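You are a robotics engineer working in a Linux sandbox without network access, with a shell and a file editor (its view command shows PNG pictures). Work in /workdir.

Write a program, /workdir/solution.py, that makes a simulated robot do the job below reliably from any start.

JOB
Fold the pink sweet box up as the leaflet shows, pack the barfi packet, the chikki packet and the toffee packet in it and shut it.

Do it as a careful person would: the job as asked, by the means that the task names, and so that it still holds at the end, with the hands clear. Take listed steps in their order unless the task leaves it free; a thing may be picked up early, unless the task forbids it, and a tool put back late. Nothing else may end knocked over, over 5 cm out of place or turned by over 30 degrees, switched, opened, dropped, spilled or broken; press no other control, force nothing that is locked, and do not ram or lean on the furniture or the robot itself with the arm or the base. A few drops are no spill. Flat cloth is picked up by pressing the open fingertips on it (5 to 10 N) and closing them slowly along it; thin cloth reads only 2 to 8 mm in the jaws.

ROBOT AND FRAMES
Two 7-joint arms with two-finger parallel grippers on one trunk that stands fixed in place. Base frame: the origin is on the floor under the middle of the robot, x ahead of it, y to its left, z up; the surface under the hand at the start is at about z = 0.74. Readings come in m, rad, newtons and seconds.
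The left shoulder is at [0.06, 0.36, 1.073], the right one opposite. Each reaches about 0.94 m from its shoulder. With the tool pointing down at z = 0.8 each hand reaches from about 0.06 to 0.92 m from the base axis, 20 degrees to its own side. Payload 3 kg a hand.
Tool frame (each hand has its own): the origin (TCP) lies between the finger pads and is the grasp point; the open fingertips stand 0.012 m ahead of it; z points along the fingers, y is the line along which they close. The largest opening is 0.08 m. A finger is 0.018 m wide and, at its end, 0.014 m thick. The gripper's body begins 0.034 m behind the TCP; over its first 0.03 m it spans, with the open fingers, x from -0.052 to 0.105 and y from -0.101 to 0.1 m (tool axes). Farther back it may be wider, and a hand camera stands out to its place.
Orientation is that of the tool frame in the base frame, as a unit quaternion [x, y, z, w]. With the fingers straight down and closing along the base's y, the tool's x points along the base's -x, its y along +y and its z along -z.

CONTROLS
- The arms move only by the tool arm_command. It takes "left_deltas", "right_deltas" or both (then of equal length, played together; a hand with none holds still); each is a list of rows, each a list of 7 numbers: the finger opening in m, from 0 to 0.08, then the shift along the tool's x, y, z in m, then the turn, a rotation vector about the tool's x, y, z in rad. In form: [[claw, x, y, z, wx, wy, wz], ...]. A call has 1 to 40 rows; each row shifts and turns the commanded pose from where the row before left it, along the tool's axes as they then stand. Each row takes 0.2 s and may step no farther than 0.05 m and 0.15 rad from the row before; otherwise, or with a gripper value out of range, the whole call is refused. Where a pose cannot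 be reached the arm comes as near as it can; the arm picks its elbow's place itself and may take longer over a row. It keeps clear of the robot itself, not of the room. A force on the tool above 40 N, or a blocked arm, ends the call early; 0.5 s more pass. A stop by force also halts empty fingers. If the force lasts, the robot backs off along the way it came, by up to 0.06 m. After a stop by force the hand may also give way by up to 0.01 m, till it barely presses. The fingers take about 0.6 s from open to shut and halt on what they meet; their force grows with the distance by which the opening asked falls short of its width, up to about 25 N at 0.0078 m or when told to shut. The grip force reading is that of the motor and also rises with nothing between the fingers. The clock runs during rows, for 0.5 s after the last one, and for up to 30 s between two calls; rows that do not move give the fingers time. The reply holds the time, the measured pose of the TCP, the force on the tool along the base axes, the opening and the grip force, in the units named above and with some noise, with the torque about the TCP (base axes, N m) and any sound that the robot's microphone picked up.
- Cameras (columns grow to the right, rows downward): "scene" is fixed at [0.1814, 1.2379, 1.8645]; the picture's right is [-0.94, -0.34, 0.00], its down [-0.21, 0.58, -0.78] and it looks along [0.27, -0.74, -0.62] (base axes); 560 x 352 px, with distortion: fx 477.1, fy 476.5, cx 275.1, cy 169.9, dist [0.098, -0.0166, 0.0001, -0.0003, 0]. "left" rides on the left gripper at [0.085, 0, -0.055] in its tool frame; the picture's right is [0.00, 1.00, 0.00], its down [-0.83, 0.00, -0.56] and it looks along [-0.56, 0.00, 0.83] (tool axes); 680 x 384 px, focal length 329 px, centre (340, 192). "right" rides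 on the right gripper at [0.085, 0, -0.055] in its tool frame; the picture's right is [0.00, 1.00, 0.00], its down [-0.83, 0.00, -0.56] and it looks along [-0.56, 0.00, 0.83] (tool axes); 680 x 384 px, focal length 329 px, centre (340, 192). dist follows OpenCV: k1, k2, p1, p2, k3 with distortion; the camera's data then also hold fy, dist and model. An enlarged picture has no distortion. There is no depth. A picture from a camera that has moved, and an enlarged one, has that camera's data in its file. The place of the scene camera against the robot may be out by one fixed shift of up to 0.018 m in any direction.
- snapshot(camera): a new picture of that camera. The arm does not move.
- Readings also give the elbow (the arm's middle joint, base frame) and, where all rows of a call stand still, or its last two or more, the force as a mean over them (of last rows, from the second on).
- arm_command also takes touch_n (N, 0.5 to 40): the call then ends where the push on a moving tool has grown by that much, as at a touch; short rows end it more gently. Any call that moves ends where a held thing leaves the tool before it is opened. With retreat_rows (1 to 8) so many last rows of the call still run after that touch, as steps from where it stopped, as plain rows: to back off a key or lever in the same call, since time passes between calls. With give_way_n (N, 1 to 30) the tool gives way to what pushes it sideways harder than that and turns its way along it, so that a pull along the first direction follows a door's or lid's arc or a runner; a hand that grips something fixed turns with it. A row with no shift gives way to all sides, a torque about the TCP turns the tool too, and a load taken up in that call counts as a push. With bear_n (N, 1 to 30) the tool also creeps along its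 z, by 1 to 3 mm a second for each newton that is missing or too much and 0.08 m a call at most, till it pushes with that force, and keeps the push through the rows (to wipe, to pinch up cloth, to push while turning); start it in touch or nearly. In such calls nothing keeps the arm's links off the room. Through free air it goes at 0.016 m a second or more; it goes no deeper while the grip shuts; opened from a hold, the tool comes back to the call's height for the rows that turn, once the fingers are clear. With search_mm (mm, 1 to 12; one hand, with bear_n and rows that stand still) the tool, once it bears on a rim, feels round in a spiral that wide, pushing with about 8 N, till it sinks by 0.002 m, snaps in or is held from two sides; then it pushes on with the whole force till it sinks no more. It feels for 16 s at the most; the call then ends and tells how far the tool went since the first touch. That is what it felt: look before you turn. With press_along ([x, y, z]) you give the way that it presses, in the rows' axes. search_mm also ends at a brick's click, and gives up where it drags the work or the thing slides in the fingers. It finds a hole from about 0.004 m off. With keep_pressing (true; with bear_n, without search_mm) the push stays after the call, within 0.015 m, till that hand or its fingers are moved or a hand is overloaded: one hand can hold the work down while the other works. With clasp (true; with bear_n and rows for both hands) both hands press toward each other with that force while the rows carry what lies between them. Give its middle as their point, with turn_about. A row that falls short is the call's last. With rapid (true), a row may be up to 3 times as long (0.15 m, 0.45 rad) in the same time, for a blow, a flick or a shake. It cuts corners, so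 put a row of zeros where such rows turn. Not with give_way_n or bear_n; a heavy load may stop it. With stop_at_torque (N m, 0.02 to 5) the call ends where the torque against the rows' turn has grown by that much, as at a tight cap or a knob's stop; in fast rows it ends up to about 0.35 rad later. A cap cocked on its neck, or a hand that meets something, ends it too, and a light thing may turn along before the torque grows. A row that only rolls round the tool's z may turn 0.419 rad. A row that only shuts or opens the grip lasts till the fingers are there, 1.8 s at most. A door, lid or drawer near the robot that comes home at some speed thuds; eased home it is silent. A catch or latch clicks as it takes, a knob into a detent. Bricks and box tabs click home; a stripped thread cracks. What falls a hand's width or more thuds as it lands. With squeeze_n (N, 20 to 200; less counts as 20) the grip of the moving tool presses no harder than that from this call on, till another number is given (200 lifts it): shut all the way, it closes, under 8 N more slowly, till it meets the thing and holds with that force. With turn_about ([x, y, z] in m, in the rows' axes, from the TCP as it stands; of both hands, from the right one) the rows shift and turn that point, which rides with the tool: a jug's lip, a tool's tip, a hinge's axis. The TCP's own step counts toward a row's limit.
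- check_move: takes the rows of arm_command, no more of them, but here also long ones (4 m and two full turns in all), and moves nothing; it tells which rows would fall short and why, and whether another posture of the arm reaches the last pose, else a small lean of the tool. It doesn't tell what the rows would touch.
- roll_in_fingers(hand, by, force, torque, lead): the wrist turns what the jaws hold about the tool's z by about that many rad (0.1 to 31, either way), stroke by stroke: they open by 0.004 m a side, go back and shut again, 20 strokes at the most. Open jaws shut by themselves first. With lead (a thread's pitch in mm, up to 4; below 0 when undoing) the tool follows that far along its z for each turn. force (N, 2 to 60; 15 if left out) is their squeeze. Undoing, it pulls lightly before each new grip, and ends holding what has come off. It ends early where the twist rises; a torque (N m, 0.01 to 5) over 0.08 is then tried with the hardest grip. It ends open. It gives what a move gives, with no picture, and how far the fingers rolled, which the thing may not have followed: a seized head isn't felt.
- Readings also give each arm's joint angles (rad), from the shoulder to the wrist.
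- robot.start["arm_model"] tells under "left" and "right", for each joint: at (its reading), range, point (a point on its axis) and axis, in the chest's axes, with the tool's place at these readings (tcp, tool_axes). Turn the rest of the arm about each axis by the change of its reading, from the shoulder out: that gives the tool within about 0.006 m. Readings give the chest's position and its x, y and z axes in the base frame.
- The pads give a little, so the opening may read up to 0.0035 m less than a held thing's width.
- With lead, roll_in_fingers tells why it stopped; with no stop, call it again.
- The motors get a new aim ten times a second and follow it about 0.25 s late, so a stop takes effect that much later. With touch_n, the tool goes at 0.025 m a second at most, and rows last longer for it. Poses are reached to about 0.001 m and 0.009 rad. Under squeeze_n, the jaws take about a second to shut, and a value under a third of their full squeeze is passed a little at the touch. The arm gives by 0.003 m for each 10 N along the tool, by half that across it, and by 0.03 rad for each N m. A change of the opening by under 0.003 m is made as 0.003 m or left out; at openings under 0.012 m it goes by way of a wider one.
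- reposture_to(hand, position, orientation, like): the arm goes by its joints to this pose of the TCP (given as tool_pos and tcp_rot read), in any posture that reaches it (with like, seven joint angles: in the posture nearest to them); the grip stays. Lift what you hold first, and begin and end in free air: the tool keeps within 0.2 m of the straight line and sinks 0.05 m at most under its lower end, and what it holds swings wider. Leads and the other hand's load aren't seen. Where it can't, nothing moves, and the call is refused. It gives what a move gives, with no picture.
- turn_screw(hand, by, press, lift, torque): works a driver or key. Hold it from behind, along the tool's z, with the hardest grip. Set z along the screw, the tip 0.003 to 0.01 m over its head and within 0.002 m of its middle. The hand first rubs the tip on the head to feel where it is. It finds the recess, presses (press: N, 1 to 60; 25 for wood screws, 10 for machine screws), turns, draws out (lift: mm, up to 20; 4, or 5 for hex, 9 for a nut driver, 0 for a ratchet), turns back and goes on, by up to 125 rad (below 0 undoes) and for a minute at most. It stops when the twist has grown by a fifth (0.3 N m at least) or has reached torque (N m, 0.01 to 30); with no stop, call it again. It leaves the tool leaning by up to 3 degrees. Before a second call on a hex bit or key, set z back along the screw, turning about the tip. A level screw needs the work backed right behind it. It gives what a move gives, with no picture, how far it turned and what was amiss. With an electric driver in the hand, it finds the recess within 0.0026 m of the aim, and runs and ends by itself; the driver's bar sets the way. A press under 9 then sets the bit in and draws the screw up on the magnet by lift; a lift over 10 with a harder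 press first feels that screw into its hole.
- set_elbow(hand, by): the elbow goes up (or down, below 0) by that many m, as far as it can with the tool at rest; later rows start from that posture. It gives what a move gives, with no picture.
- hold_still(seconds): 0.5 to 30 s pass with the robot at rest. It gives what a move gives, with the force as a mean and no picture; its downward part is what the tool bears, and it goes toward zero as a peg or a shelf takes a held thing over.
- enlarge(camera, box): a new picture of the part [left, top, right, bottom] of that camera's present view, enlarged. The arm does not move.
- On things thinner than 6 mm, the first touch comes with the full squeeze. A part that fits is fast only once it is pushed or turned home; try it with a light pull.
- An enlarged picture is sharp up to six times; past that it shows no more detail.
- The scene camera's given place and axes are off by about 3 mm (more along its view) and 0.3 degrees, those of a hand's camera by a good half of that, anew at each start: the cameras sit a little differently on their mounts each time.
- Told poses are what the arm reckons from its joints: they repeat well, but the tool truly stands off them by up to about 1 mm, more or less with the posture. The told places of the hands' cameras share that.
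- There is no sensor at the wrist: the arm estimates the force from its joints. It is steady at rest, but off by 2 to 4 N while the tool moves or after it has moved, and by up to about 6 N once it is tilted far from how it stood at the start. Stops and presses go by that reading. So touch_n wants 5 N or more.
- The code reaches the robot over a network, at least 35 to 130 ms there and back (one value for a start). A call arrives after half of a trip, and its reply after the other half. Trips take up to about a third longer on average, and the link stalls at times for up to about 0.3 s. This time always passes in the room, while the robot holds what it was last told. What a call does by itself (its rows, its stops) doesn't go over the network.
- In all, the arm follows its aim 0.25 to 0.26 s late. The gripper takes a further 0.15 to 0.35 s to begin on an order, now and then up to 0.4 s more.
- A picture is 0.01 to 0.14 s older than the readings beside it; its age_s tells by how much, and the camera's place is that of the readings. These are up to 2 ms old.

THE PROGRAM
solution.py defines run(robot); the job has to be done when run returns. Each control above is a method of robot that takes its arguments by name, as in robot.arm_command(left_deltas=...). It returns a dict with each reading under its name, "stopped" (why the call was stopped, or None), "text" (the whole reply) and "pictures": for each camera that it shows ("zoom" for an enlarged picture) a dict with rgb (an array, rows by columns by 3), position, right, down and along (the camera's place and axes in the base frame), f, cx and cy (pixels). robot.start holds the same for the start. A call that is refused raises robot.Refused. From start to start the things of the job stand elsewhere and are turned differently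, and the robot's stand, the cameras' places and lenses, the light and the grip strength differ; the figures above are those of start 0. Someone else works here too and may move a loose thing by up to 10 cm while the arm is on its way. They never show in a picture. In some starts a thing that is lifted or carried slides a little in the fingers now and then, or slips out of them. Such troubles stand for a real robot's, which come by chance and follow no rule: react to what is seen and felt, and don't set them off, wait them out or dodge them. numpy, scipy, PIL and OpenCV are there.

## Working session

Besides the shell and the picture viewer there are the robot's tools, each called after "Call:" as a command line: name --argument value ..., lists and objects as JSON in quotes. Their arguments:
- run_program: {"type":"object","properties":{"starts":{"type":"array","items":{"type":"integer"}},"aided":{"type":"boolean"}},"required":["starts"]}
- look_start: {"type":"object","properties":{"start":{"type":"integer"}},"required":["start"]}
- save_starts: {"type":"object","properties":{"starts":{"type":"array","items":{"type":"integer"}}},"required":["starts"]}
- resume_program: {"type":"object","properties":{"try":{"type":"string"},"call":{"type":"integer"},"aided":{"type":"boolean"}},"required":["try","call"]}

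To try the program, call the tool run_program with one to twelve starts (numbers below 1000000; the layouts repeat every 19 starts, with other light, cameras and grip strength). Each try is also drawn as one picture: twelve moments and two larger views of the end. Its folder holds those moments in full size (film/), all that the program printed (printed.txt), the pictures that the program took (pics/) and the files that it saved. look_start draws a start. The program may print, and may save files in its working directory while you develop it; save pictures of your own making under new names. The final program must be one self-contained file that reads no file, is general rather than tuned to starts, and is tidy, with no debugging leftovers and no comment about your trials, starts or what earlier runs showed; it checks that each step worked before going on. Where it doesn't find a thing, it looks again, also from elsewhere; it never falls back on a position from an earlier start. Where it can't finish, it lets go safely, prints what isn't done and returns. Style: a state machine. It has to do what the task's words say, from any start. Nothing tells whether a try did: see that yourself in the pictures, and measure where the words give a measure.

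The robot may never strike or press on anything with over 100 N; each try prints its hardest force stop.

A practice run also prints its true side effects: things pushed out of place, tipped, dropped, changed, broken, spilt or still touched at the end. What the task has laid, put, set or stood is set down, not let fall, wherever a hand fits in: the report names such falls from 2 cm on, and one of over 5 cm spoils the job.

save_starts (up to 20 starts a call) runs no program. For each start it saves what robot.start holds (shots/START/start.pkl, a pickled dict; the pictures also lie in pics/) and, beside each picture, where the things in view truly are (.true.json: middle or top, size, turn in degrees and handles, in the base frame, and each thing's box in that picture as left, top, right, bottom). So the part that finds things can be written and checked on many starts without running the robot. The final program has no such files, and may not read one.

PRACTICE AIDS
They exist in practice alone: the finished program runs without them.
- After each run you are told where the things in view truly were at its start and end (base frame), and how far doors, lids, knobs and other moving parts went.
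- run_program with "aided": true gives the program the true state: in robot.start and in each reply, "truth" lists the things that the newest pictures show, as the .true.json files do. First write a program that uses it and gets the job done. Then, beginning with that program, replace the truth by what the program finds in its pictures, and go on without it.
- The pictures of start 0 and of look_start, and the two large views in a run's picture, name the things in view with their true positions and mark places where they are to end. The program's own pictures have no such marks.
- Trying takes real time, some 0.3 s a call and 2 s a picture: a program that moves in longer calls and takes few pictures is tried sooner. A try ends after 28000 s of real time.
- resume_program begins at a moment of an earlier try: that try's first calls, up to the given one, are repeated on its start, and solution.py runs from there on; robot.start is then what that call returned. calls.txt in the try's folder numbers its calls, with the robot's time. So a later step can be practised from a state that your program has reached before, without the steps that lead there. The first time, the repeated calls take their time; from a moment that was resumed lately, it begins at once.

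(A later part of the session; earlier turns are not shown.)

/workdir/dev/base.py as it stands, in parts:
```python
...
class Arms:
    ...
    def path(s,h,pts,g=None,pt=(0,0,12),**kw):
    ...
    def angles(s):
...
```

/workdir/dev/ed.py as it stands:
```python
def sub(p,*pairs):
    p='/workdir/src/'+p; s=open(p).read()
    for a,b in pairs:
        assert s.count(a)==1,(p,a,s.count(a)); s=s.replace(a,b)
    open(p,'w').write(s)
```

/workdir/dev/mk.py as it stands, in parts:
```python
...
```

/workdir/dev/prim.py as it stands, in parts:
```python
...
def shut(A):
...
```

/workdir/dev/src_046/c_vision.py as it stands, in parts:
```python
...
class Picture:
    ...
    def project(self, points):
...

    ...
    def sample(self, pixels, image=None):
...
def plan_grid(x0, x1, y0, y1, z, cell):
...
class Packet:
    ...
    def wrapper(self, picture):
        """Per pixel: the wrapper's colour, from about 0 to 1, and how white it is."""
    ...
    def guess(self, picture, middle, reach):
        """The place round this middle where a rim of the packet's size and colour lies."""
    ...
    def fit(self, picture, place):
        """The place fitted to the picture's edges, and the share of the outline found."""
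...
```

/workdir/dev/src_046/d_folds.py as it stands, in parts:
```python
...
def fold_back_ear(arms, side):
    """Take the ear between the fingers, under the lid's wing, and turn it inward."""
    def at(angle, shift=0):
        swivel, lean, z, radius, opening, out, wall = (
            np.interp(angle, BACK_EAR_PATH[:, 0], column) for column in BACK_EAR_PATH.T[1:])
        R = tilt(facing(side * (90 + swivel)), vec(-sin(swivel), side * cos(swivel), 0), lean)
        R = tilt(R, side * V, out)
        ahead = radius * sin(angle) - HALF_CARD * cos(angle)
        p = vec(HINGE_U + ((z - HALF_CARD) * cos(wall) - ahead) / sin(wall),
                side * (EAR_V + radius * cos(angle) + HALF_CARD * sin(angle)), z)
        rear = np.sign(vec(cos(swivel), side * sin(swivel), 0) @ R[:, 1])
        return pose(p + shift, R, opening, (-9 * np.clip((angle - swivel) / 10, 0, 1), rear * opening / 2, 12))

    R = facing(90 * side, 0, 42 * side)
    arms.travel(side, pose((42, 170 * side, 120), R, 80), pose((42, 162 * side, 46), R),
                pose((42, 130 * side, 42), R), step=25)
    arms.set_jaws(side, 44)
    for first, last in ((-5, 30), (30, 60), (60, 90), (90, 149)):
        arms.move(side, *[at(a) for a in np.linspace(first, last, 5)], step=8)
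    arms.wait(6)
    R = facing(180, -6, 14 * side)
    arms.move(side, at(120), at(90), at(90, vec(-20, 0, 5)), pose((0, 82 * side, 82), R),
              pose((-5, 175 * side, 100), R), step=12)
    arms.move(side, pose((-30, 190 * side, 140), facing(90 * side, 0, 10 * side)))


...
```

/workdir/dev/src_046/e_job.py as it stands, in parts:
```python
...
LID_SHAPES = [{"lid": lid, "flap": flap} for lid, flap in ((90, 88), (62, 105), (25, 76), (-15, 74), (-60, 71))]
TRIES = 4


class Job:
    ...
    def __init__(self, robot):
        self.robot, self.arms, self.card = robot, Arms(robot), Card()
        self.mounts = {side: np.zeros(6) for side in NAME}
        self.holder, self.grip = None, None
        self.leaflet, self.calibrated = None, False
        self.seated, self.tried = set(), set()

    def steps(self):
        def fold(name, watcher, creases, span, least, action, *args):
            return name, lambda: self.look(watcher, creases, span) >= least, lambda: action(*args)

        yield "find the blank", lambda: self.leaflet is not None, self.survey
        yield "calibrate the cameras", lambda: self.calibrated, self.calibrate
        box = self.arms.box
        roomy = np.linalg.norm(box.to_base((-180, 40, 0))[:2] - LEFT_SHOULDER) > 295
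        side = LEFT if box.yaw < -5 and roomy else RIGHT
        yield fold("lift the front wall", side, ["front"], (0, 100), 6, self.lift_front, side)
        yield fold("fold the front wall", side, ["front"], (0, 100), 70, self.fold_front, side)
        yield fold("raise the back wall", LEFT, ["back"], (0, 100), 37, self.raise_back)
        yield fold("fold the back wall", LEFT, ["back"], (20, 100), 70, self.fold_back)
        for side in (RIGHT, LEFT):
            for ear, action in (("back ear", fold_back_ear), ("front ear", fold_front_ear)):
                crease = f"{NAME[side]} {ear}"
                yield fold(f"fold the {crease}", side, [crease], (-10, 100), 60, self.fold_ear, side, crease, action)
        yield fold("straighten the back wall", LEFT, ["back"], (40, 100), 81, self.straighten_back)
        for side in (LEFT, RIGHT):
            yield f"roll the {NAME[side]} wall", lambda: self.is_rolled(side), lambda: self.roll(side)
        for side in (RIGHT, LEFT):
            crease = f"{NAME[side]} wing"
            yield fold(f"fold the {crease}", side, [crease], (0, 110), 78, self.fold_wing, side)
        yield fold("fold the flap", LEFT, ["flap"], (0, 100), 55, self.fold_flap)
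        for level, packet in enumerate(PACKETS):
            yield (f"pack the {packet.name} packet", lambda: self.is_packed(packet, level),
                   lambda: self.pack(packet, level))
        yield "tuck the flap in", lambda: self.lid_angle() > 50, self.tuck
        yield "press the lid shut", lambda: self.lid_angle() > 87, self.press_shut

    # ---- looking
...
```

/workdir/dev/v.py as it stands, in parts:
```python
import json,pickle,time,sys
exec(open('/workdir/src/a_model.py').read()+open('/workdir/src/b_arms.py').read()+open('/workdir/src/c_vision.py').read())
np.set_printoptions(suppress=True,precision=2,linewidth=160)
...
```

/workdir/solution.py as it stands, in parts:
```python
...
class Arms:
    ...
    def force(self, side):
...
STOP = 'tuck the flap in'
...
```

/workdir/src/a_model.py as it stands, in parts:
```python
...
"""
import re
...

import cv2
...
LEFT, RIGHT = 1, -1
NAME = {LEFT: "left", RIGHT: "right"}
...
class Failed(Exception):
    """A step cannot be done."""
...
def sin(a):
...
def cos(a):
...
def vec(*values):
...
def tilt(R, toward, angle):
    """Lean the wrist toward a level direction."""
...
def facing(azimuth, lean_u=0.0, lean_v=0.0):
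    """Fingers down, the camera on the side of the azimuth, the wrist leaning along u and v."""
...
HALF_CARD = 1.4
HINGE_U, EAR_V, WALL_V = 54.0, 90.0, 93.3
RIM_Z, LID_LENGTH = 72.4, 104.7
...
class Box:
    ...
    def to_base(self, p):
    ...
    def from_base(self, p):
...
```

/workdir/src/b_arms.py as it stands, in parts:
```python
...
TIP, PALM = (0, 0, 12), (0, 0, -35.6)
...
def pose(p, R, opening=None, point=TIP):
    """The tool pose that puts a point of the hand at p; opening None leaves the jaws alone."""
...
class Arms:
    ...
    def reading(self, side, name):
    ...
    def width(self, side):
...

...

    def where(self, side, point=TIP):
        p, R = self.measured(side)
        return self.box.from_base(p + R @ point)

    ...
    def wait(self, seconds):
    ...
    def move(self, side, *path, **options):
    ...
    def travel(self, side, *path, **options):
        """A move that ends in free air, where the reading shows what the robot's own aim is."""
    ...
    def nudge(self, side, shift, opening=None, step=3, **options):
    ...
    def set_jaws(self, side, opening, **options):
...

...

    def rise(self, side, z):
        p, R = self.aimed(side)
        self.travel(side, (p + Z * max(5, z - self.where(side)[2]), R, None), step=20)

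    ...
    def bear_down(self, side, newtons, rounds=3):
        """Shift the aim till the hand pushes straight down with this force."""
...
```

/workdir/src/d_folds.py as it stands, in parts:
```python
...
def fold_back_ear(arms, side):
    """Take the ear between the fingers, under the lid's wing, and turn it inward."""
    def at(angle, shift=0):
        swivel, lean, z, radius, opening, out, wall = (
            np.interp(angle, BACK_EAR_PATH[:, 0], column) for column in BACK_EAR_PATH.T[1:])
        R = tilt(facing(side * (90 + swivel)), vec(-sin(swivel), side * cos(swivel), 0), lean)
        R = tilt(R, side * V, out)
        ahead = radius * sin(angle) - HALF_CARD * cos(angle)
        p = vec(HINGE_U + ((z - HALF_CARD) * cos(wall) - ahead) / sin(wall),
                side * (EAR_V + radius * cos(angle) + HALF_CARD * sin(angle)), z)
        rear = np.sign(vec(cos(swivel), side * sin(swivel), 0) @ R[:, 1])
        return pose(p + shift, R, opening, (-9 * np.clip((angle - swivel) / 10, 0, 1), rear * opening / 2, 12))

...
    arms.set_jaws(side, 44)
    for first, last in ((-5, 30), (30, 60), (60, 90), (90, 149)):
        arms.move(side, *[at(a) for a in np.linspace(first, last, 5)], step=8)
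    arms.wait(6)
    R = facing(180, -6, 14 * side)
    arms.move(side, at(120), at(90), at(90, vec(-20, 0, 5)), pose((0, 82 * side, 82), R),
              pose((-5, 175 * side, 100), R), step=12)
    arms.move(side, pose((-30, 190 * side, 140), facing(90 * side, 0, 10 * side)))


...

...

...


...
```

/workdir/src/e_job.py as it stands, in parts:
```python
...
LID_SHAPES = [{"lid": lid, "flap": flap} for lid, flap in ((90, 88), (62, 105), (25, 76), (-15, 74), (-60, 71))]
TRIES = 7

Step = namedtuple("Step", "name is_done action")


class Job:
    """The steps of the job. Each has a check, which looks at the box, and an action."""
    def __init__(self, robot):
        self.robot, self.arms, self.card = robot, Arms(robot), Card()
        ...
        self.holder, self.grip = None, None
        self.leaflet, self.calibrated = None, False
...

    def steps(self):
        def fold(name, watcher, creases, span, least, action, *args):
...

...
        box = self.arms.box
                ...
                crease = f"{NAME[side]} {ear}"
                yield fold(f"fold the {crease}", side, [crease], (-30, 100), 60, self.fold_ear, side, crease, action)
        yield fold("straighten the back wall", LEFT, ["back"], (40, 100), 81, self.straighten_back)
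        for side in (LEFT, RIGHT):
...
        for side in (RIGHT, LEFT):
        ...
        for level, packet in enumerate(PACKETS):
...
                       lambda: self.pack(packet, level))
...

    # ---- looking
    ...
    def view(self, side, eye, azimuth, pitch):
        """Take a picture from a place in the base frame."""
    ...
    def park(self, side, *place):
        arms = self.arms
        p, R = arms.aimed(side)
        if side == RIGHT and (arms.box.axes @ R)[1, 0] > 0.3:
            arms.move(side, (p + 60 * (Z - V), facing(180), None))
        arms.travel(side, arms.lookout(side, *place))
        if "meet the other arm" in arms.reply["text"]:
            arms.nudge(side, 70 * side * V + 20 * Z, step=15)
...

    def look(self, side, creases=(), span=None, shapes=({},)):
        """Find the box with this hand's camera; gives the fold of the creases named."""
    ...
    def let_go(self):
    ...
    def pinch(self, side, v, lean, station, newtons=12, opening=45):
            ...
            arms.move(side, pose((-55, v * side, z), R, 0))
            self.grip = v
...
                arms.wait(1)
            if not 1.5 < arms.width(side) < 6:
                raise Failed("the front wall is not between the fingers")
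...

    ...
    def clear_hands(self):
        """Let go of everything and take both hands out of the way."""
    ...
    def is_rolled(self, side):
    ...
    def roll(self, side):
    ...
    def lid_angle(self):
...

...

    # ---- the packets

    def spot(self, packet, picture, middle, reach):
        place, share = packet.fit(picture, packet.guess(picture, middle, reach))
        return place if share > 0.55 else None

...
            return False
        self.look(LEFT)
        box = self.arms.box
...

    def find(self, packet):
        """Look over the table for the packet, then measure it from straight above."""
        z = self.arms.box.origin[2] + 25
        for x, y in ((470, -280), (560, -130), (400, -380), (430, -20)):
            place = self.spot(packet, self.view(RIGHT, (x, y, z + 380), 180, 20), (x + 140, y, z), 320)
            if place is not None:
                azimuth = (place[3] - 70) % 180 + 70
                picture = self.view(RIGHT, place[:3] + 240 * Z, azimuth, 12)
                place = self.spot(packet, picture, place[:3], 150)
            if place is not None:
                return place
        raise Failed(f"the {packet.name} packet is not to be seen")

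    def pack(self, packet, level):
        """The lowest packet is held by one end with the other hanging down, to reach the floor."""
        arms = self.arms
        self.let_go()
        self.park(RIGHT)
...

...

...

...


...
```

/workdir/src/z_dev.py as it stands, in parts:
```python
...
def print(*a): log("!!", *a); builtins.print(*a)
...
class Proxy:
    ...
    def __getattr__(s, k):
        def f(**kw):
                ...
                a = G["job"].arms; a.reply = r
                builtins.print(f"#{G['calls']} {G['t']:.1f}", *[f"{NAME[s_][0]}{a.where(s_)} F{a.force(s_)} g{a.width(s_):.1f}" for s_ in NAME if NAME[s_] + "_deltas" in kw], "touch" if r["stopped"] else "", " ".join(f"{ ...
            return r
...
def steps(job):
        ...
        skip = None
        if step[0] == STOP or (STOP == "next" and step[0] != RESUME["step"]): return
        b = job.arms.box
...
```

```bash
cd /workdir && python3 - <<'E'
import sys; sys.path.insert(0,'dev')
from ed import sub
sub('a_model.py',("import re\n","import re\nfrom collections import namedtuple\nfrom enum import Enum\n"))
sub('d_folds.py',("""    R = facing(90 * side, 0, 42 * side)
    arms.travel(side, pose((42, 170 * side, 120), R, 80), pose((42, 162 * side, 46), R),
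                pose((42, 130 * side, 42), R), step=25)
""","""    R, back = facing(90 * side, 0, 42 * side), arms.box.angles["back"]
    ear = min(arms.box.angles[f"{NAME[side]} back ear"], -5)
    u = HINGE_U - 22 + 45 * (cos(back) - sin(ear)) / sin(back)
    arms.travel(side, pose((u, 170 * side, 120), R, 80), pose((u, 162 * side, 46), R),
                pose((u, 130 * side, 42), R), step=25)
"""))
sub('e_job.py',("[crease], (-10, 100), 60","[crease], (-30, 100), 60"),
("""            self.grip = v
            if not 1.5""","""            self.grip = v
            if arms.width(side) > 6:
                arms.wait(1)
            if not 1.5"""))
s=open('src/e_job.py').read()
a=s.index("    # ---- the packets")
s=s[:a]+'''    # ---- the packets

    def spot(self, packet, picture, middle, reach):
        place, share = packet.fit(picture, packet.guess(picture, middle, reach))
        return place if share > 0.55 else None

    def is_packed(self, packet):
        """The wrapper's colour shows within the box's opening, and none of it on the rim."""
        if packet not in self.handled:
            return False
        self.look(LEFT)
        box = self.arms.box
        picture = self.view(RIGHT, box.to_base((-25, 0, 290)), 180 + box.yaw, 15)
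        grid = plan_grid(-75, 50, -115, 115, RIM_Z + HALF_CARD, 2)
        coloured = picture.sample(picture.project(box.to_base(grid)), packet.wrapper(picture))[..., 0] > 0.3
        inside = (np.abs(grid[..., :2]) < (51, 85)).all(-1)
        outside = grid[coloured & ~inside]
        self.on_rim = outside.mean(0) if len(outside) > 8 else None
        return (coloured & inside).sum() > 45 and self.on_rim is None

    def find(self, packet):
        """Look over the table for the packet, then measure it from straight above."""
        z = self.arms.box.origin[2] + 25
        for x, y in ((470, -280), (560, -130), (400, -380), (430, -20)):
            place = self.spot(packet, self.view(RIGHT, (x, y, z + 380), 180, 20), (x + 140, y, z), 320)
            if place is not None:
                azimuth = (place[3] - 70) % 180 + 70
                picture = self.view(RIGHT, place[:3] + 240 * Z, azimuth, 12)
                place = self.spot(packet, picture, place[:3], 150)
            if place is not None:
                return place
        raise Failed(f"the {packet.name} packet is not to be seen")

    def pack(self, packet, level):
        """The lowest packet is held by one end with the other hanging down, to reach the floor."""
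        arms = self.arms
        self.let_go()
        self.park(RIGHT)
        self.handled.add(packet)
        if self.on_rim is not None:
            sweep_rim(arms, self.on_rim[0])
            return
        self.park(LEFT, 260, 230)
        place = self.find(packet)
        top = arms.box.from_base(place[:3])
        if abs(top[0]) < 170 and -215 < top[1] < 0:
            drag_packet(arms, top, (-245 - top[1]) * V)
            return
        offset, pitch = (42, 15) if level == 0 else (0, 0)
        self.pick(packet, place, offset, pitch)
        self.put(packet, offset, (41, 36, 43)[level])

    def pick(self, packet, place, offset, pitch):
        arms = self.arms
        azimuth = (place[3] - 70) % 180 + 70 - arms.box.yaw
        along = vec(cos(azimuth), sin(azimuth), 0)
        R = tilt(facing(azimuth), -along, pitch)
        top = arms.box.from_base(place[:3])
        p = top - offset * along
        arms.travel(RIGHT, pose(p + 110 * Z, R, packet.width + 22), pose(p + 45 * Z, R))
        again, share = packet.fit(self.picture(RIGHT), place)
        if share < 0.4 or np.linalg.norm((again - place)[:2]) > 7:
            raise Failed(f"the {packet.name} packet has been moved")
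        arms.move(RIGHT, pose(p + 8 * Z, R), step=15)
        free = arms.torque(RIGHT)
        arms.move(RIGHT, pose(p - 28 * Z, R), step=2, touch_n=6)
        if arms.where(RIGHT)[2] > p[2] - 6:
            arms.bear_down(RIGHT, 8, rounds=1)
            away = np.sign(np.cross(arms.torque(RIGHT) - free, Z) @ R[:, 1]) * R[:, 1]
            drag_packet(arms, top, 22 * away)
            raise Failed(f"the fingers had no room beside the {packet.name} packet")
        arms.nudge(RIGHT, 6.5 * Z)
        arms.set_jaws(RIGHT, 0, squeeze_n=20)
        arms.carrying = True
        arms.rise(RIGHT, 85)
        self.check_grip(packet)

    def check_grip(self, packet):
        if abs(self.arms.width(RIGHT) - packet.width) > 6:
            raise Failed(f"the {packet.name} packet is not in the fingers")

    def put(self, packet, offset, height):
        arms, R, p = self.arms, facing(90, -7), vec(5, -offset, height)
        arms.move(RIGHT, pose((-30, -250, 90), R), step=30)
        for _ in range(3):
            self.look(LEFT)
            self.check_grip(packet)
            arms.travel(RIGHT, pose((-20, -220, 140), R), pose(p - 100 * R[:, 2], R))
            self.check_grip(packet)
            arms.move(RIGHT, pose(p - 55 * R[:, 2], R), step=12)
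            arms.move(RIGHT, pose(p, R), step=4, touch_n=6)
            if arms.where(RIGHT)[2] < height + 18:
                arms.put_down(RIGHT)
                arms.move(RIGHT, pose(p - 130 * R[:, 2], R), step=20)
                return
            arms.move(RIGHT, pose(p - 110 * R[:, 2], R), pose((-30, -250, 140), R), step=20)
        raise Failed(f"the {packet.name} packet does not go into the box")


# ---------------------------------------------------------------- the state machine

State = Enum("State", "NEXT CHECK ACT RECOVER FINISH END")


def run(robot):
    """Each step: look, act, check by looking again. After a trouble the hands are cleared first."""
    job = Job(robot)
    steps, state = job.steps(), State.NEXT
    while state is not State.END:
        try:
            if state is State.NEXT:
                step, tries, troubles = next(steps, None), 0, 0
                state = State.CHECK if step else State.FINISH
            elif state is State.CHECK:
                if step.is_done() and tries > 0:
                    state = State.NEXT
                else:
                    state = State.ACT if tries < TRIES else State.FINISH
            elif state is State.ACT:
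                tries += 1
                step.action()
                state = State.CHECK
            elif state is State.RECOVER:
                job.clear_hands()
                state = State.CHECK
            elif state is State.FINISH:
                print(f"Not done: {step.name} and what follows." if step else "The box is packed and shut.")
                state = State.END
                job.clear_hands()
        except (Failed, robot.Refused) as trouble:
            print(f"{step.name if step else 'finish'}: {trouble}")
            troubles += 1
            if state is not State.END:
                state = State.RECOVER if troubles <= TRIES + 2 else State.FINISH
'''
open('src/e_job.py','w').write(s)
sub('e_job.py',("TRIES = 4\n","TRIES = 7\n\nStep = namedtuple(\"Step\", \"name is_done action\")\n"),
("self.seated, self.tried = set(), set()","self.seated, self.handled, self.on_rim = set(), set(), None"),
("return name, lambda: self.look(watcher, creases, span) >= least, lambda: action(*args)","return Step(name, lambda: self.look(watcher, creases, span) >= least, lambda: action(*args))"),
('yield "find the blank", lambda: self.leaflet is not None, self.survey','yield Step("find the blank", lambda: self.leaflet is not None, self.survey)'),
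('yield "calibrate the cameras", lambda: self.calibrated, self.calibrate','yield Step("calibrate the cameras", lambda: self.calibrated, self.calibrate)'),
('yield f"roll the {NAME[side]} wall", lambda: self.is_rolled(side), lambda: self.roll(side)','yield Step(f"roll the {NAME[side]} wall", lambda: self.is_rolled(side), lambda: self.roll(side))'),
('''            yield (f"pack the {packet.name} packet", lambda: self.is_packed(packet, level),
                   lambda: self.pack(packet, level))
        yield "tuck the flap in", lambda: self.lid_angle() > 50, self.tuck
        yield "press the lid shut", lambda: self.lid_angle() > 87, self.press_shut
''','''            yield Step(f"pack the {packet.name} packet", lambda: self.is_packed(packet),
                       lambda: self.pack(packet, level))
        yield Step("tuck the flap in", lambda: self.lid_angle() > 50, self.tuck)
        yield Step("press the lid shut", lambda: self.lid_angle() > 87, self.press_shut)
'''),
('''        arms = self.arms
        arms.carrying = False
        for side in sorted''','''        arms = self.arms
        if arms.carrying and arms.width(RIGHT) > 40:
            arms.nudge(RIGHT, -arms.where(RIGHT)[2] * Z, step=5, touch_n=6)
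            arms.put_down(RIGHT)
        arms.carrying = False
        for side in sorted'''))
sub('b_arms.py',('''    def where(self, side, point=TIP):''','''    def torque(self, side):
        return self.reading(side, "ft_torque") @ self.box.axes

    def where(self, side, point=TIP):'''),
('''    def rise(self, side, z):''','''    def put_down(self, side):
        self.carrying = False
        self.set_jaws(side, self.width(side) + 6, squeeze_n=200)
        self.wait(0.5)

    def rise(self, side, z):'''))
open('src/d_folds.py','a').write('''

# ---------------------------------------------------------------- packets out of place

def drag_packet(arms, top, shift):
    """Press the shut fingers on a packet's top and draw it aside, the wrist leaning off the box."""
    R = facing(90, 0, -28)
    arms.rise(RIGHT, 100)
    arms.travel(RIGHT, pose(top + (0, -50, 120), R, 0), pose(top + 20 * Z, R), step=25)
    if arms.move(RIGHT, pose(top - 8 * Z, R), step=2, touch_n=6):
        arms.nudge(RIGHT, -Z)
        arms.nudge(RIGHT, shift, step=6, bear_n=7, press_along=(R.T @ -Z).tolist())
    arms.nudge(RIGHT, 40 * Z, step=10)
    arms.travel(RIGHT, pose(arms.where(RIGHT) + (0, -30, 100), R))


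def sweep_rim(arms, u):
    """Push a packet that has come to lie on the right wall's rim on into the box."""
    R, start = facing(90), vec(np.clip(u, -35, 35), -175, RIM_Z + 7)
    arms.travel(RIGHT, pose(start + 70 * Z, R, 0), pose(start, R), step=20)
    arms.move(RIGHT, pose(start + 115 * V, R), step=5, touch_n=8)
    arms.nudge(RIGHT, -10 * V)
    arms.rise(RIGHT, 170)
''')
E
grep -n "on_rim" src/e_job.py; python3 dev/mk.py "resume=046_start2:barfi" "stop=tuck the flap in"; grep -n "torque" src/z_dev.py
```

```text
20:        self.seated, self.handled, self.on_rim = set(), set(), None
325:        self.on_rim = outside.mean(0) if len(outside) > 8 else None
326:        return (coloured & inside).sum() > 45 and self.on_rim is None
347:        if self.on_rim is not None:
348:            sweep_rim(arms, self.on_rim[0])
046_start2 call 399 pack the barfi packet
```

```bash
cd /workdir && python3 - <<'E'
import sys; sys.path.insert(0,'dev')
from ed import sub
sub('z_dev.py',("if step[0] == STOP or","if step[0] in (STOP or '').split(',') or"),
("F{a.force(s_)} g{a.width(s_):.1f}\"","F{a.force(s_)} g{a.width(s_):.1f}\" + (f\" M{100 * a.torque(s_)}\" if a.where(s_)[1] < -240 and a.where(s_)[2] < 50 else \"\")"))
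E
cat > dev/mv.sh <<'E'
#!/bin/bash
# mv.sh RUN from to [drop-regex]
sed -n "/== $2/,/== $3/p" /workdir/runs/$1/moves.txt | sed -E "s/ \|.*//; s/ (${4:-XX})=[-0-9.]+//g; s/\.[0-9]([] ])/\1/g; s/ +/ /g; s/\[ /[/g" | cut -c1-150
E
python3 dev/mk.py "resume=046_start2:barfi,046_start9:right back ear" "stop=pack the chikki packet,roll the left wall"; grep -n "State\b" solution.py | head -3
```

```text
046_start2 call 399 pack the barfi packet
046_start9 call 100 fold the right back ear
1440:State = Enum("State", "NEXT CHECK ACT RECOVER FINISH END")
1446:    steps, state = job.steps(), State.NEXT
1447:    while state is not State.END:
```

Call:
resume_program --try "046_start2" --call 399 --aided true

```text
start 2: the program ran to its end; ended at 794 s after 81 calls; force stops 0; side effects: none; picture: runs/047_start2/film.png
truly, at the start (base frame, m): pink sweet box middle [0.531, 0.116, 0.741], turned -90.0 degrees; barfi packet middle [0.737, -0.143, 0.758], turned 172.0 degrees; pink sweet box inside top [0.535, 0.116, 0.743], turned -90.0 degrees; chikki packet middle [0.726, -0.227, 0.758], turned 172.0 degrees; toffee packet middle [0.714, -0.311, 0.758], turned 172.0 degrees; pink sweet box back wall middle [0.621, 0.116, 0.741], turned to -0.0 degrees (shut 90.0, open 0.0); pink sweet box left outer wall middle [0.531, 0.245, 0.741], turned to -0.0 degrees (shut 90.0, open 0.0); pink sweet box front wall middle [0.442, 0.116, 0.741], turned to -0.0 degrees (shut 90.0, open 0.0); pink sweet box left back ear middle [0.619, 0.23, 0.741], turned to 0.0 degrees (shut 90.0, open 0.0); pink sweet box left front ear middle [0.443, 0.229, 0.741], turned to -0.0 degrees (shut 90.0, open 0.0); pink sweet box left wall top middle [0.531, 0.284, 0.741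], turned to 0.0 degrees (shut 90.0, open 0.0); pink sweet box right inner wall middle [0.532, -0.09, 0.741], turned to 0.0 degrees (shut 90.0, open 0.0); pink sweet box right outer wall middle [0.532, -0.013, 0.741], turned to -0.0 degrees (shut 90.0, open 0.0); pink sweet box right back ear middle [0.62, 0.002, 0.741], turned to 0.0 degrees (shut 90.0, open 0.0); pink sweet box lid middle [0.709, 0.116, 0.741], turned to -0.0 degrees (shut 90.0, open 0.0); pink sweet box left inner wall middle [0.531, 0.322, 0.741], turned to 0.0 degrees (shut 90.0, open 0.0)
truly, at the end (base frame, m): pink sweet box middle [0.559, 0.164, 0.741], turned -89.0 degrees; barfi packet middle [0.568, 0.16, 0.751], turned 89.0 degrees; pink sweet box inside top [0.563, 0.164, 0.743], turned -89.0 degrees; chikki packet middle [0.726, -0.227, 0.758], turned 172.0 degrees; toffee packet middle [0.714, -0.311, 0.758], turned 172.0 degrees; pink sweet box left lid wing middle [0.65, 0.247, 0.858], turned to 90.2 degrees (shut 90.0, open 0.0); pink sweet box right lid wing middle [0.652, 0.084, 0.858], turned to 90.7 degrees (shut 90.0, open 0.0); pink sweet box right wall top middle [0.56, 0.074, 0.813], turned to 88.7 degrees (shut 90.0, open 0.0); pink sweet box left wall top middle [0.558, 0.254, 0.813], turned to 89.4 degrees (shut 90.0, open 0.0); pink sweet box left outer wall middle [0.558, 0.258, 0.777], turned to 89.6 degrees (shut 90.0, open 0.0); pink sweet box right outer wall middle [0.56, 0.071, 0.777], turned to 89.6 degrees (shut 90.0, open 0.0); pink sweet box left back ear middle [0.588, 0.255, 0.776], turned to 89.5 degrees (shut 90.0, open 0.0); pink sweet box right inner wall middle [0.56, 0.078, 0.778], turned to 90.7 degrees (shut 90.0, open 0.0); pink sweet box left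 inner wall middle [0.558, 0.25, 0.778], turned to 90.0 degrees (shut 90.0, open 0.0); pink sweet box right back ear middle [0.591, 0.074, 0.776], turned to 89.5 degrees (shut 90.0, open 0.0); pink sweet box right front ear middle [0.529, 0.074, 0.776], turned to 89.5 degrees (shut 90.0, open 0.0)
truly, parts that move: pink sweet box back wall turns from 90 (shut) to 0 (open) degrees: -0 at the start, -0 to 148.2 on the way, 88.7 at the end; pink sweet box left outer wall turns from 90 (shut) to 0 (open) degrees: -0 at the start, -0 to 90.5 on the way, 89.6 at the end; pink sweet box front wall turns from 90 (shut) to 0 (open) degrees: -0 at the start, -0 to 141.1 on the way, 89 at the end; pink sweet box left back ear turns from 90 (shut) to 0 (open) degrees: 0 at the start, -27.8 to 145.8 on the way, 89.5 at the end; pink sweet box left front ear turns from 90 (shut) to 0 (open) degrees: -0 at the start, -9.7 to 148 on the way, 89.5 at the end; pink sweet box left wall top turns from 90 (shut) to 0 (open) degrees: 0 at the start, 0 to 99.1 on the way, 89.4 at the end; pink sweet box right inner wall turns from 90 (shut) to 0 (open) degrees: 0 at the start, -0.1 to 106.5 on the way, 90.7 at the end; pink sweet box right outer wall turns from 90 (shut) to 0 (open) degrees: -0 at the start, -0.1 to 90.4 on the way, 89.6 at the end
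pack the barfi packet: the barfi packet has been moved
pack the barfi packet: the fingers had no room beside the barfi packet
The box is packed and shut.
```

```bash
cd /workdir && cat runs/047_start2/log.txt | cut -c1-170; dev/mv.sh 047_start2 "pack the barfi" "zzz" "[A-Za-z]+" | sed -n 22,90p
```

```text
== pack the barfi packet #399 t=666
  fit#408 barfi 1.00 [ 739.3 -141.8  760.1  172. ] (array([ 2.3,  1.2, -5.9]), np.float64(-0.0), 0)
   >> #409 right hand out of reach, approached as far as the arm can: row 8 (row 8: the arm is stretched; short by 0.007 m and 0.0 rad)
  fit#410 barfi 0.94 [ 738.4 -143.3  761.6  171.9] (array([ 1.4, -0.3, -4.4]), np.float64(-0.1), 0)
  fit#412 barfi 0.02 [ 738.2 -144.6  761.9  171.6] (array([20.2, 21.4, -4.1]), np.float64(-0.4), 0)
!! pack the barfi packet: the barfi packet has been moved
   >> #415 right hand out of reach, approached as far as the arm can: row 2 (row 2: the arm is stretched; short by 0.008 m and 0.0 rad)
   >> #416 right hand out of reach, approached as far as the arm can: row 5 (row 5: the arm is stretched; short by 0.01 m and 0.0 rad)
  look#419l 0.92 at [559.8 164. ] 0.8 true[-0.8  0.1] -0.2 B=89 L=-64 rw=94/91 
   >> #420 right hand out of reach, approached as far as the arm can: row 13 (row 13: the arm is stretched; short by 0.004 m and 0.017 rad)
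  fit#425 barfi 1.00 [ 720.2 -165.4  759.1  172. ] (array([ 2.2,  0.6, -6.9]), np.float64(0.0), 0)
   >> #426 right hand out of reach, approached as far as the arm can: row 8 (row 8: the arm is stretched; short by 0.017 m and 0.017 rad)
  fit#427 barfi 1.00 [ 718.5 -167.   761.5  171.8] (array([ 0.5, -1. , -4.5]), np.float64(-0.2), 0)
  fit#429 barfi 0.81 [ 719.4 -167.4  761.5  172. ] (array([ 1.4, -1.4, -4.5]), np.float64(0.0), 0)
!! pack the barfi packet: the fingers had no room beside the barfi packet
  look#447l 0.91 at [559.8 164. ] 0.9 true[-0.8  0. ] -0.2 B=89 L=-65 
  fit#453 barfi 1.00 [ 723.2 -145.4  759.2  172. ] (array([ 2.2,  1.6, -6.8]), np.float64(0.0), 0)
   >> #454 right hand out of reach, approached as far as the arm can: row 8 (row 8: the arm is stretched; short by 0.027 m and 0.017 rad)
  fit#455 barfi 0.94 [ 721.4 -147.   762.1  171.7] (array([ 0.4, -0. , -3.9]), np.float64(-0.3), 0)
  fit#457 barfi 0.81 [ 722.3 -147.4  762.1  172.1] (array([ 1.3, -0.4, -3.9]), np.float64(0.1), 0)
  look#465l 0.92 at [559.7 163.9] 0.9 true[-0.7  0.1] -0.3 B=89 L=-64 rw=94/91 
  look#473l 0.89 at [559.4 164.2] 0.9 true[-0.6 -0. ] -0.1 B=89 L=-65 T=73/70 rw=93/91 
!! The box is packed and shut.
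   >> #478 right hand out of reach, approached as far as the arm can: row 1 (row 1: the arm is stretched; short by 0.007 m and 0.0 rad)
   >> #479 right hand out of reach, approached as far as the arm can: row 2 (row 2: the arm is stretched; short by 0.018 m and 0.0 rad)
#426 708 r[194 -346 172] F[1 0 2] g79 true[-0 0] -0.2
#428 710 r[196 -339 67] F[0 -1 1. ] g75 true[-0 0] -0.2
#430 712 r[194 -339 29] F[0. 0 0] g75 M[-14 -8 2. ] true[-0 0] -0.2
#431 713 r[195 -339 28. ] F[0 -0. 1] g75 M[-31 -4 4. ] touch true[-0 0] -0.2
#432 714 r[195 -339 27] F[0. 0 10] g75 M[-63. -2 9. ] true[-0 0] -0.2
#433 715 r[195. -340 97] F[-0 0 -0] g75 true[-0 0] -0.2
#434 719 r[153 -333 41] F[0 -1 1] g0 M[-12 -5 -7. ] true[-0 0] -0.2
#435 721 r[153 -333 29] F[0 -0 1] g0 M[-31 7 10. ] touch true[-0 0] -0.2
#436 722 r[153 -333 29] F[-0 -0 4] g0 M[-31 9 10. ] true[-0 0] -0.2
#437 723 r[157 -312 29] F[-0 -3 8. ] g0 M[-22 -22 15. ] true[-0 0] -0.2
#438 725 r[156 -311 66] F[0 -0 0] g0 true[-0 0] -0.2
#439 726 r[156 -340 163] F[0 -0 1] g0 true[-0 0] -0.2
#440 727 l[13 199 229] F[-0 -1. -0] g79 true[-0 0] -0.2
#441 728 r[156 -340 163] F[0 -0 1] g12 true[-0 0] -0.2
#442 730 r[156 -372 225] F[-0 1. -0] g12 true[-0 0] -0.1
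#443 731 r[156 -372 260] F[1 1. -0] g12 true[-0 0] -0.1
#444 734 r[156 -438 319] F[-0 1 0] g12 true[-0 0. ] -0.1
#445 737 r[5 -200 230] F[1 -0 0. ] g79 true[-0 0] -0.2
#446 738 l[13 199 229] F[-0. -1 0] g79 true[-0 0] -0.2
#448 743 r[32 -2 197] F[0 0 1] g79 true[-0 0] -0.1
#450 746 r[7 -199 230] F[0 0 0] g79 true[-0 0. ] -0.2
#451 747 l[14 259 229] F[0 -2 -0] g79 true[-0 -0. ] -0.2
#452 750 r[-29 -443 319] F[0 -0. 1. ] g79 true[-0 0. ] -0.1
#454 753 r[191 -329 176] F[0 -0 0] g79 true[-0 0. ] -0.2
#456 755 r[197 -319 67] F[-0 0. 1] g75 true[-0 0. ] -0.2
#458 757 r[198 -319 30] F[0 0 2] g75 M[-22 -5 9. ] true[-0 0. ] -0.2
#459 759 r[198. -319 12] F[1 -0. 4. ] g75 M[-19 -11 11. ] touch true[-0 0] -0.2
#460 761 r[198 -319 18] F[1 0 -0] g75 M[-23. 1 4. ] true[-0 0. ] -0.2
#461 763 r[198 -319 18] F[1 0 -0] g52 M[-22. -0 4. ] true[-0 0. ] -0.2
#462 764 r[198 -320 85] F[0 0 -2] g52 true[-0 0. ] -0.2
#463 767 r[-30. -249 89] F[-0 0 -0] g52 true[-0 0. ] -0.2
#464 768 l[13. 199 229] F[0 -1 0] g79 true[-0 0. ] -0.2
#466 771 r[-7 -41 138] F[0 -0 -0] g52 true[-0 0] -0.2
#467 772 r[-1 -42 94] F[-0 1 1] g52 true[-0 0] -0.1
#468 776 r[5 -42 40] F[0 0 2] g52 true[-0 0] -0.1
#469 777 r[5 -42 40] F[-0 0 2] g58 true[-0 0] -0.2
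#471 780 r[-10 -42. 169] F[-0 1 -0] g58 true[-0 0] -0.2
#472 781 l[13 199 229] F[0 -2 0] g79 true[-0 0] -0.2
#474 786 r[33 -1 200] F[0 -0 1] g79 true[-0 -0] -0.1
#476 787 l[13 199 229] F[0 -1 0] g79 true[-0 -0] -0.1
#477 788 r[33 -1 200] F[0 -0 1] g79 true[-0 -0] -0.1
#478 789 r[35 -3 206] F[2. 1 0] g79 true[-0 -0] -0.1
#479 790 r[34 -4 225] F[1. 0 1] g79 true[-0 -0] -0.1
#480 793 r[6 -199 229] F[-0 1 0] g79 true[-0 -0] -0.2
```

Call:
resume_program --try "046_start9" --call 100 --aided true

```text
start 9: the program ran to its end; ended at 402 s after 113 calls; force stops 0; side effects: none; picture: runs/048_start9/film.png
truly, at the start (base frame, m): pink sweet box middle [0.506, 0.162, 0.741], turned -46.0 degrees; barfi packet middle [0.426, -0.218, 0.758], turned -147.0 degrees; pink sweet box inside top [0.509, 0.165, 0.743], turned -46.0 degrees; chikki packet middle [0.472, -0.29, 0.758], turned -147.0 degrees; toffee packet middle [0.518, -0.361, 0.758], turned -147.0 degrees; sweets board middle [0.472, -0.29, 0.745], turned -147.0 degrees; sweet box leaflet middle [0.84, 0.029, 0.873], turned -99.0 degrees; pink sweet box right back ear middle [0.649, 0.141, 0.741], turned to 0.0 degrees (shut 90.0, open 0.0); pink sweet box right outer wall middle [0.596, 0.069, 0.741], turned to -0.0 degrees (shut 90.0, open 0.0); pink sweet box right lid wing middle [0.709, 0.207, 0.741], turned to 0.0 degrees (shut 90.0, open 0.0); pink sweet box right wall top middle [0.623, 0.041, 0.741], turned to 0.0 degrees (shut 90.0, open 0.0); pink sweet box right inner wall middle [0.649, 0.013, 0.741], turned to 0.0 degrees (shut 90.0, open 0.0); pink sweet box back wall middle [0.571, 0.224, 0.741], turned to -0.0 degrees (shut 90.0, open 0.0); pink sweet box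 lid middle [0.635, 0.285, 0.741], turned to -0.0 degrees (shut 90.0, open 0.0); pink sweet box right front ear middle [0.522, 0.019, 0.741], turned to -0.0 degrees (shut 90.0, open 0.0); pink sweet box front wall middle [0.442, 0.1, 0.741], turned to 0.0 degrees (shut 90.0, open 0.0)
truly, at the end (base frame, m): pink sweet box middle [0.584, 0.178, 0.741], turned -90.0 degrees; barfi packet middle [0.426, -0.218, 0.758], turned -147.0 degrees; pink sweet box inside top [0.588, 0.178, 0.743], turned -90.0 degrees; chikki packet middle [0.472, -0.29, 0.758], turned -147.0 degrees; toffee packet middle [0.518, -0.361, 0.758], turned -147.0 degrees; pink sweet box right lid wing middle [0.642, 0.069, 0.864], turned to -1.4 degrees (shut 90.0, open 0.0); pink sweet box left lid wing middle [0.641, 0.286, 0.864], turned to 1.3 degrees (shut 90.0, open 0.0); pink sweet box tuck flap middle [0.643, 0.178, 0.949], turned to 0.7 degrees (shut 90.0, open 0.0); pink sweet box right back ear middle [0.615, 0.086, 0.776], turned to 86.2 degrees (shut 90.0, open 0.0); pink sweet box right front ear middle [0.55, 0.087, 0.778], turned to 88.6 degrees (shut 90.0, open 0.0); pink sweet box left back ear middle [0.616, 0.27, 0.776], turned to 85.0 degrees (shut 90.0, open 0.0); pink sweet box lid middle [0.642, 0.178, 0.865], turned to 1.3 degrees (shut 90.0, open 0.0); pink sweet box left front ear middle [0.55, 0.269, 0.778], turned to 87.4 degrees (shut 90.0, open 0.0); pink sweet box left inner wall middle [0.584, 0.384, 0.742], turned to 0.0 degrees (shut 90.0, open 0.0); pink sweet box right inner wall middle [0.584, -0.028, 0.742], turned to 0.2 degrees (shut 90.0, open 0.0); pink sweet box right wall top middle [0.584, 0.01, 0.742], turned to -0.3 degrees (shut 90.0, open 0.0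)
truly, parts that move: pink sweet box right back ear turns from 90 (shut) to 0 (open) degrees: 0 at the start, -33.6 to 147.4 on the way, 86.2 at the end; pink sweet box right outer wall turns from 90 (shut) to 0 (open) degrees: -0 at the start, -0 to 1.5 on the way, 0.2 at the end; pink sweet box right lid wing turns from 90 (shut) to 0 (open) degrees: 0 at the start, -1.5 to 0 on the way, -1.4 at the end; pink sweet box right wall top turns from 90 (shut) to 0 (open) degrees: 0 at the start, -0.3 to 0 on the way, -0.3 at the end; pink sweet box right inner wall turns from 90 (shut) to 0 (open) degrees: 0 at the start, -0.2 to 0.3 on the way, 0.2 at the end; pink sweet box back wall turns from 90 (shut) to 0 (open) degrees: -0 at the start, -0 to 149.7 on the way, 87.8 at the end; pink sweet box lid turns from 90 (shut) to 0 (open) degrees: -0 at the start, -0.5 to 9 on the way, 1.3 at the end; pink sweet box right front ear turns from 90 (shut) to 0 (open) degrees: -0 at the start, -9.2 to 150 on the way, 88.6 at the end
The box is packed and shut.
```

```bash
cd /workdir && cat runs/048_start9/log.txt | cut -c1-150 | grep -v '>>'; dev/mv.sh 048_start9 "fold the left back ear" "fold the left front" "F|rbe|rfe|lfe" | tail -12; python3 dev/mk.py
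```

```text
== fold the right back ear #100 t=203
  look#105r 0.93 at [427.5 177.7] 0.6 true[ 1.5 -1.6] -0.1 B=88 lbe=-2/-14 rbe=-14 
  look#110r 0.94 at [427.6 177.5] 0.6 true[ 1.2 -1. ] 0.0 B=88 lbe=-2/-14 
  look#121r 0.94 at [580.9 265.8] 0.2 true[ 1.8 -0.7] -0.1 B=83 lbe=-4/-14 
  look#133r 0.87 at [581.1 265.7] 0.1 true[ 1.6 -0.8] 0.1 B=73 lbe=-4/-14 rbe=89 
== fold the right front ear #133 t=264
  look#135r 0.87 at [581.  265.8] 0.1 true[ 1.6 -0.9] 0.1 B=73 lbe=-4/-14 rfe=-1 rbe=89/86 
  look#138r 0.88 at [580.9 265.9] 0.0 true[ 1.2 -0.9] -0.0 B=73 lbe=-4/-14 rbe=89/86 
  look#147r 0.87 at [581.3 265.7] 0.0 true[ 0.8 -0.8] -0.0 B=73 lbe=-4/-14 rfe=91 rbe=89/86 
== fold the left back ear #147 t=292
  look#154l 0.93 at [579.5 264.9] -0.0 ? B=72 lbe=-15 
  look#158l 0.92 at [579.7 264.9] -0.0 true[ 1.  -1.1] 0.1 B=73 
  look#169l 0.91 at [583.1 179.8] -0.1 true[ 1.1 -1.3] 0.1 B=73 
  look#181l 0.90 at [583.5 179.9] 0.1 true[ 0.6 -1.7] -0.1 B=72 lbe=87 rfe=86/89 
== fold the left front ear #181 t=350
  look#183l 0.90 at [583.6 180.4] 0.1 true[ 0.5 -2.2] -0.1 B=72 lfe=-2 lbe=89/85 rfe=85/89 
  look#186l 0.90 at [583.6 180.2] 0.1 true[ 0.5 -1.6] -0.0 B=72 lbe=88/85 rfe=84/89 
  look#196l 0.87 at [583.7 180. ] 0.1 true[ 0.4 -1.4] -0.1 B=72 lfe=89 rfe=85/89 
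== straighten the back wall #196 t=380
  look#198l 0.86 at [583.6 179.5] 0.1 true[ 0.6 -1. ] -0.1 B=72 lbe=88/85 rfe=85/89 
  look#201l 0.87 at [583.8 179.9] 0.1 true[ 0.3 -1.2] -0.1 B=72 lbe=88/85 rfe=85/89 
  look#206l 0.82 at [583.6 179.7] 0.2 true[ 0.4 -0.9] -0.2 B=92/89 L=-4/1 rfe=85/89 
!! The box is packed and shut.
#168 318 l[8 199 231. ] F[-1 -0 0] g80 B=73 lbe=-14 true[-0 -1] -0.1
#170 elbow left [167. 362. 1381] [166 383. 1380] [-0.578, 0.094, 0.499, 2.211, 0.169, 0.869, -1.765]
#171 324 l[58. 130 42] F[-1 -1 0] g80 B=73 lbe=-14 true[1 -1] 0.2
#172 325 l[57 130 42] F[-1 -1 0] g44 B=73 lbe=-11 true[0 -1. ] 0.2
#173 328 l[24 125 42] F[0 -1 1. ] g24 B=92 lbe=22 true[0 -0] 0.6
#174 330 l[19 101 43] F[-1 0 1] g21 B=88 lbe=58 true[1. -1] 0.1
#175 332 l[18 81 41] F[-0 -0 0] g21 B=85 lbe=87 true[1 -1] -0.0
#176 334 l[33 44 41] F[-0 -0 0] g21 B=72 lbe=146 true[1 -1] -0.3
#178 345 l[-5 174 100] F[-0 -0 0] g21 B=71 lbe=85 true[1. -1] 0.1
#179 348 l[-29 189 139] F[-0 -1 -0] g21 B=71 lbe=85 true[1. -1] 0.1
#180 350 l[9 199 229] F[-0 -1 0] g80 B=71 lbe=85 true[1. -1] 0.1
== fold the left front ear
```

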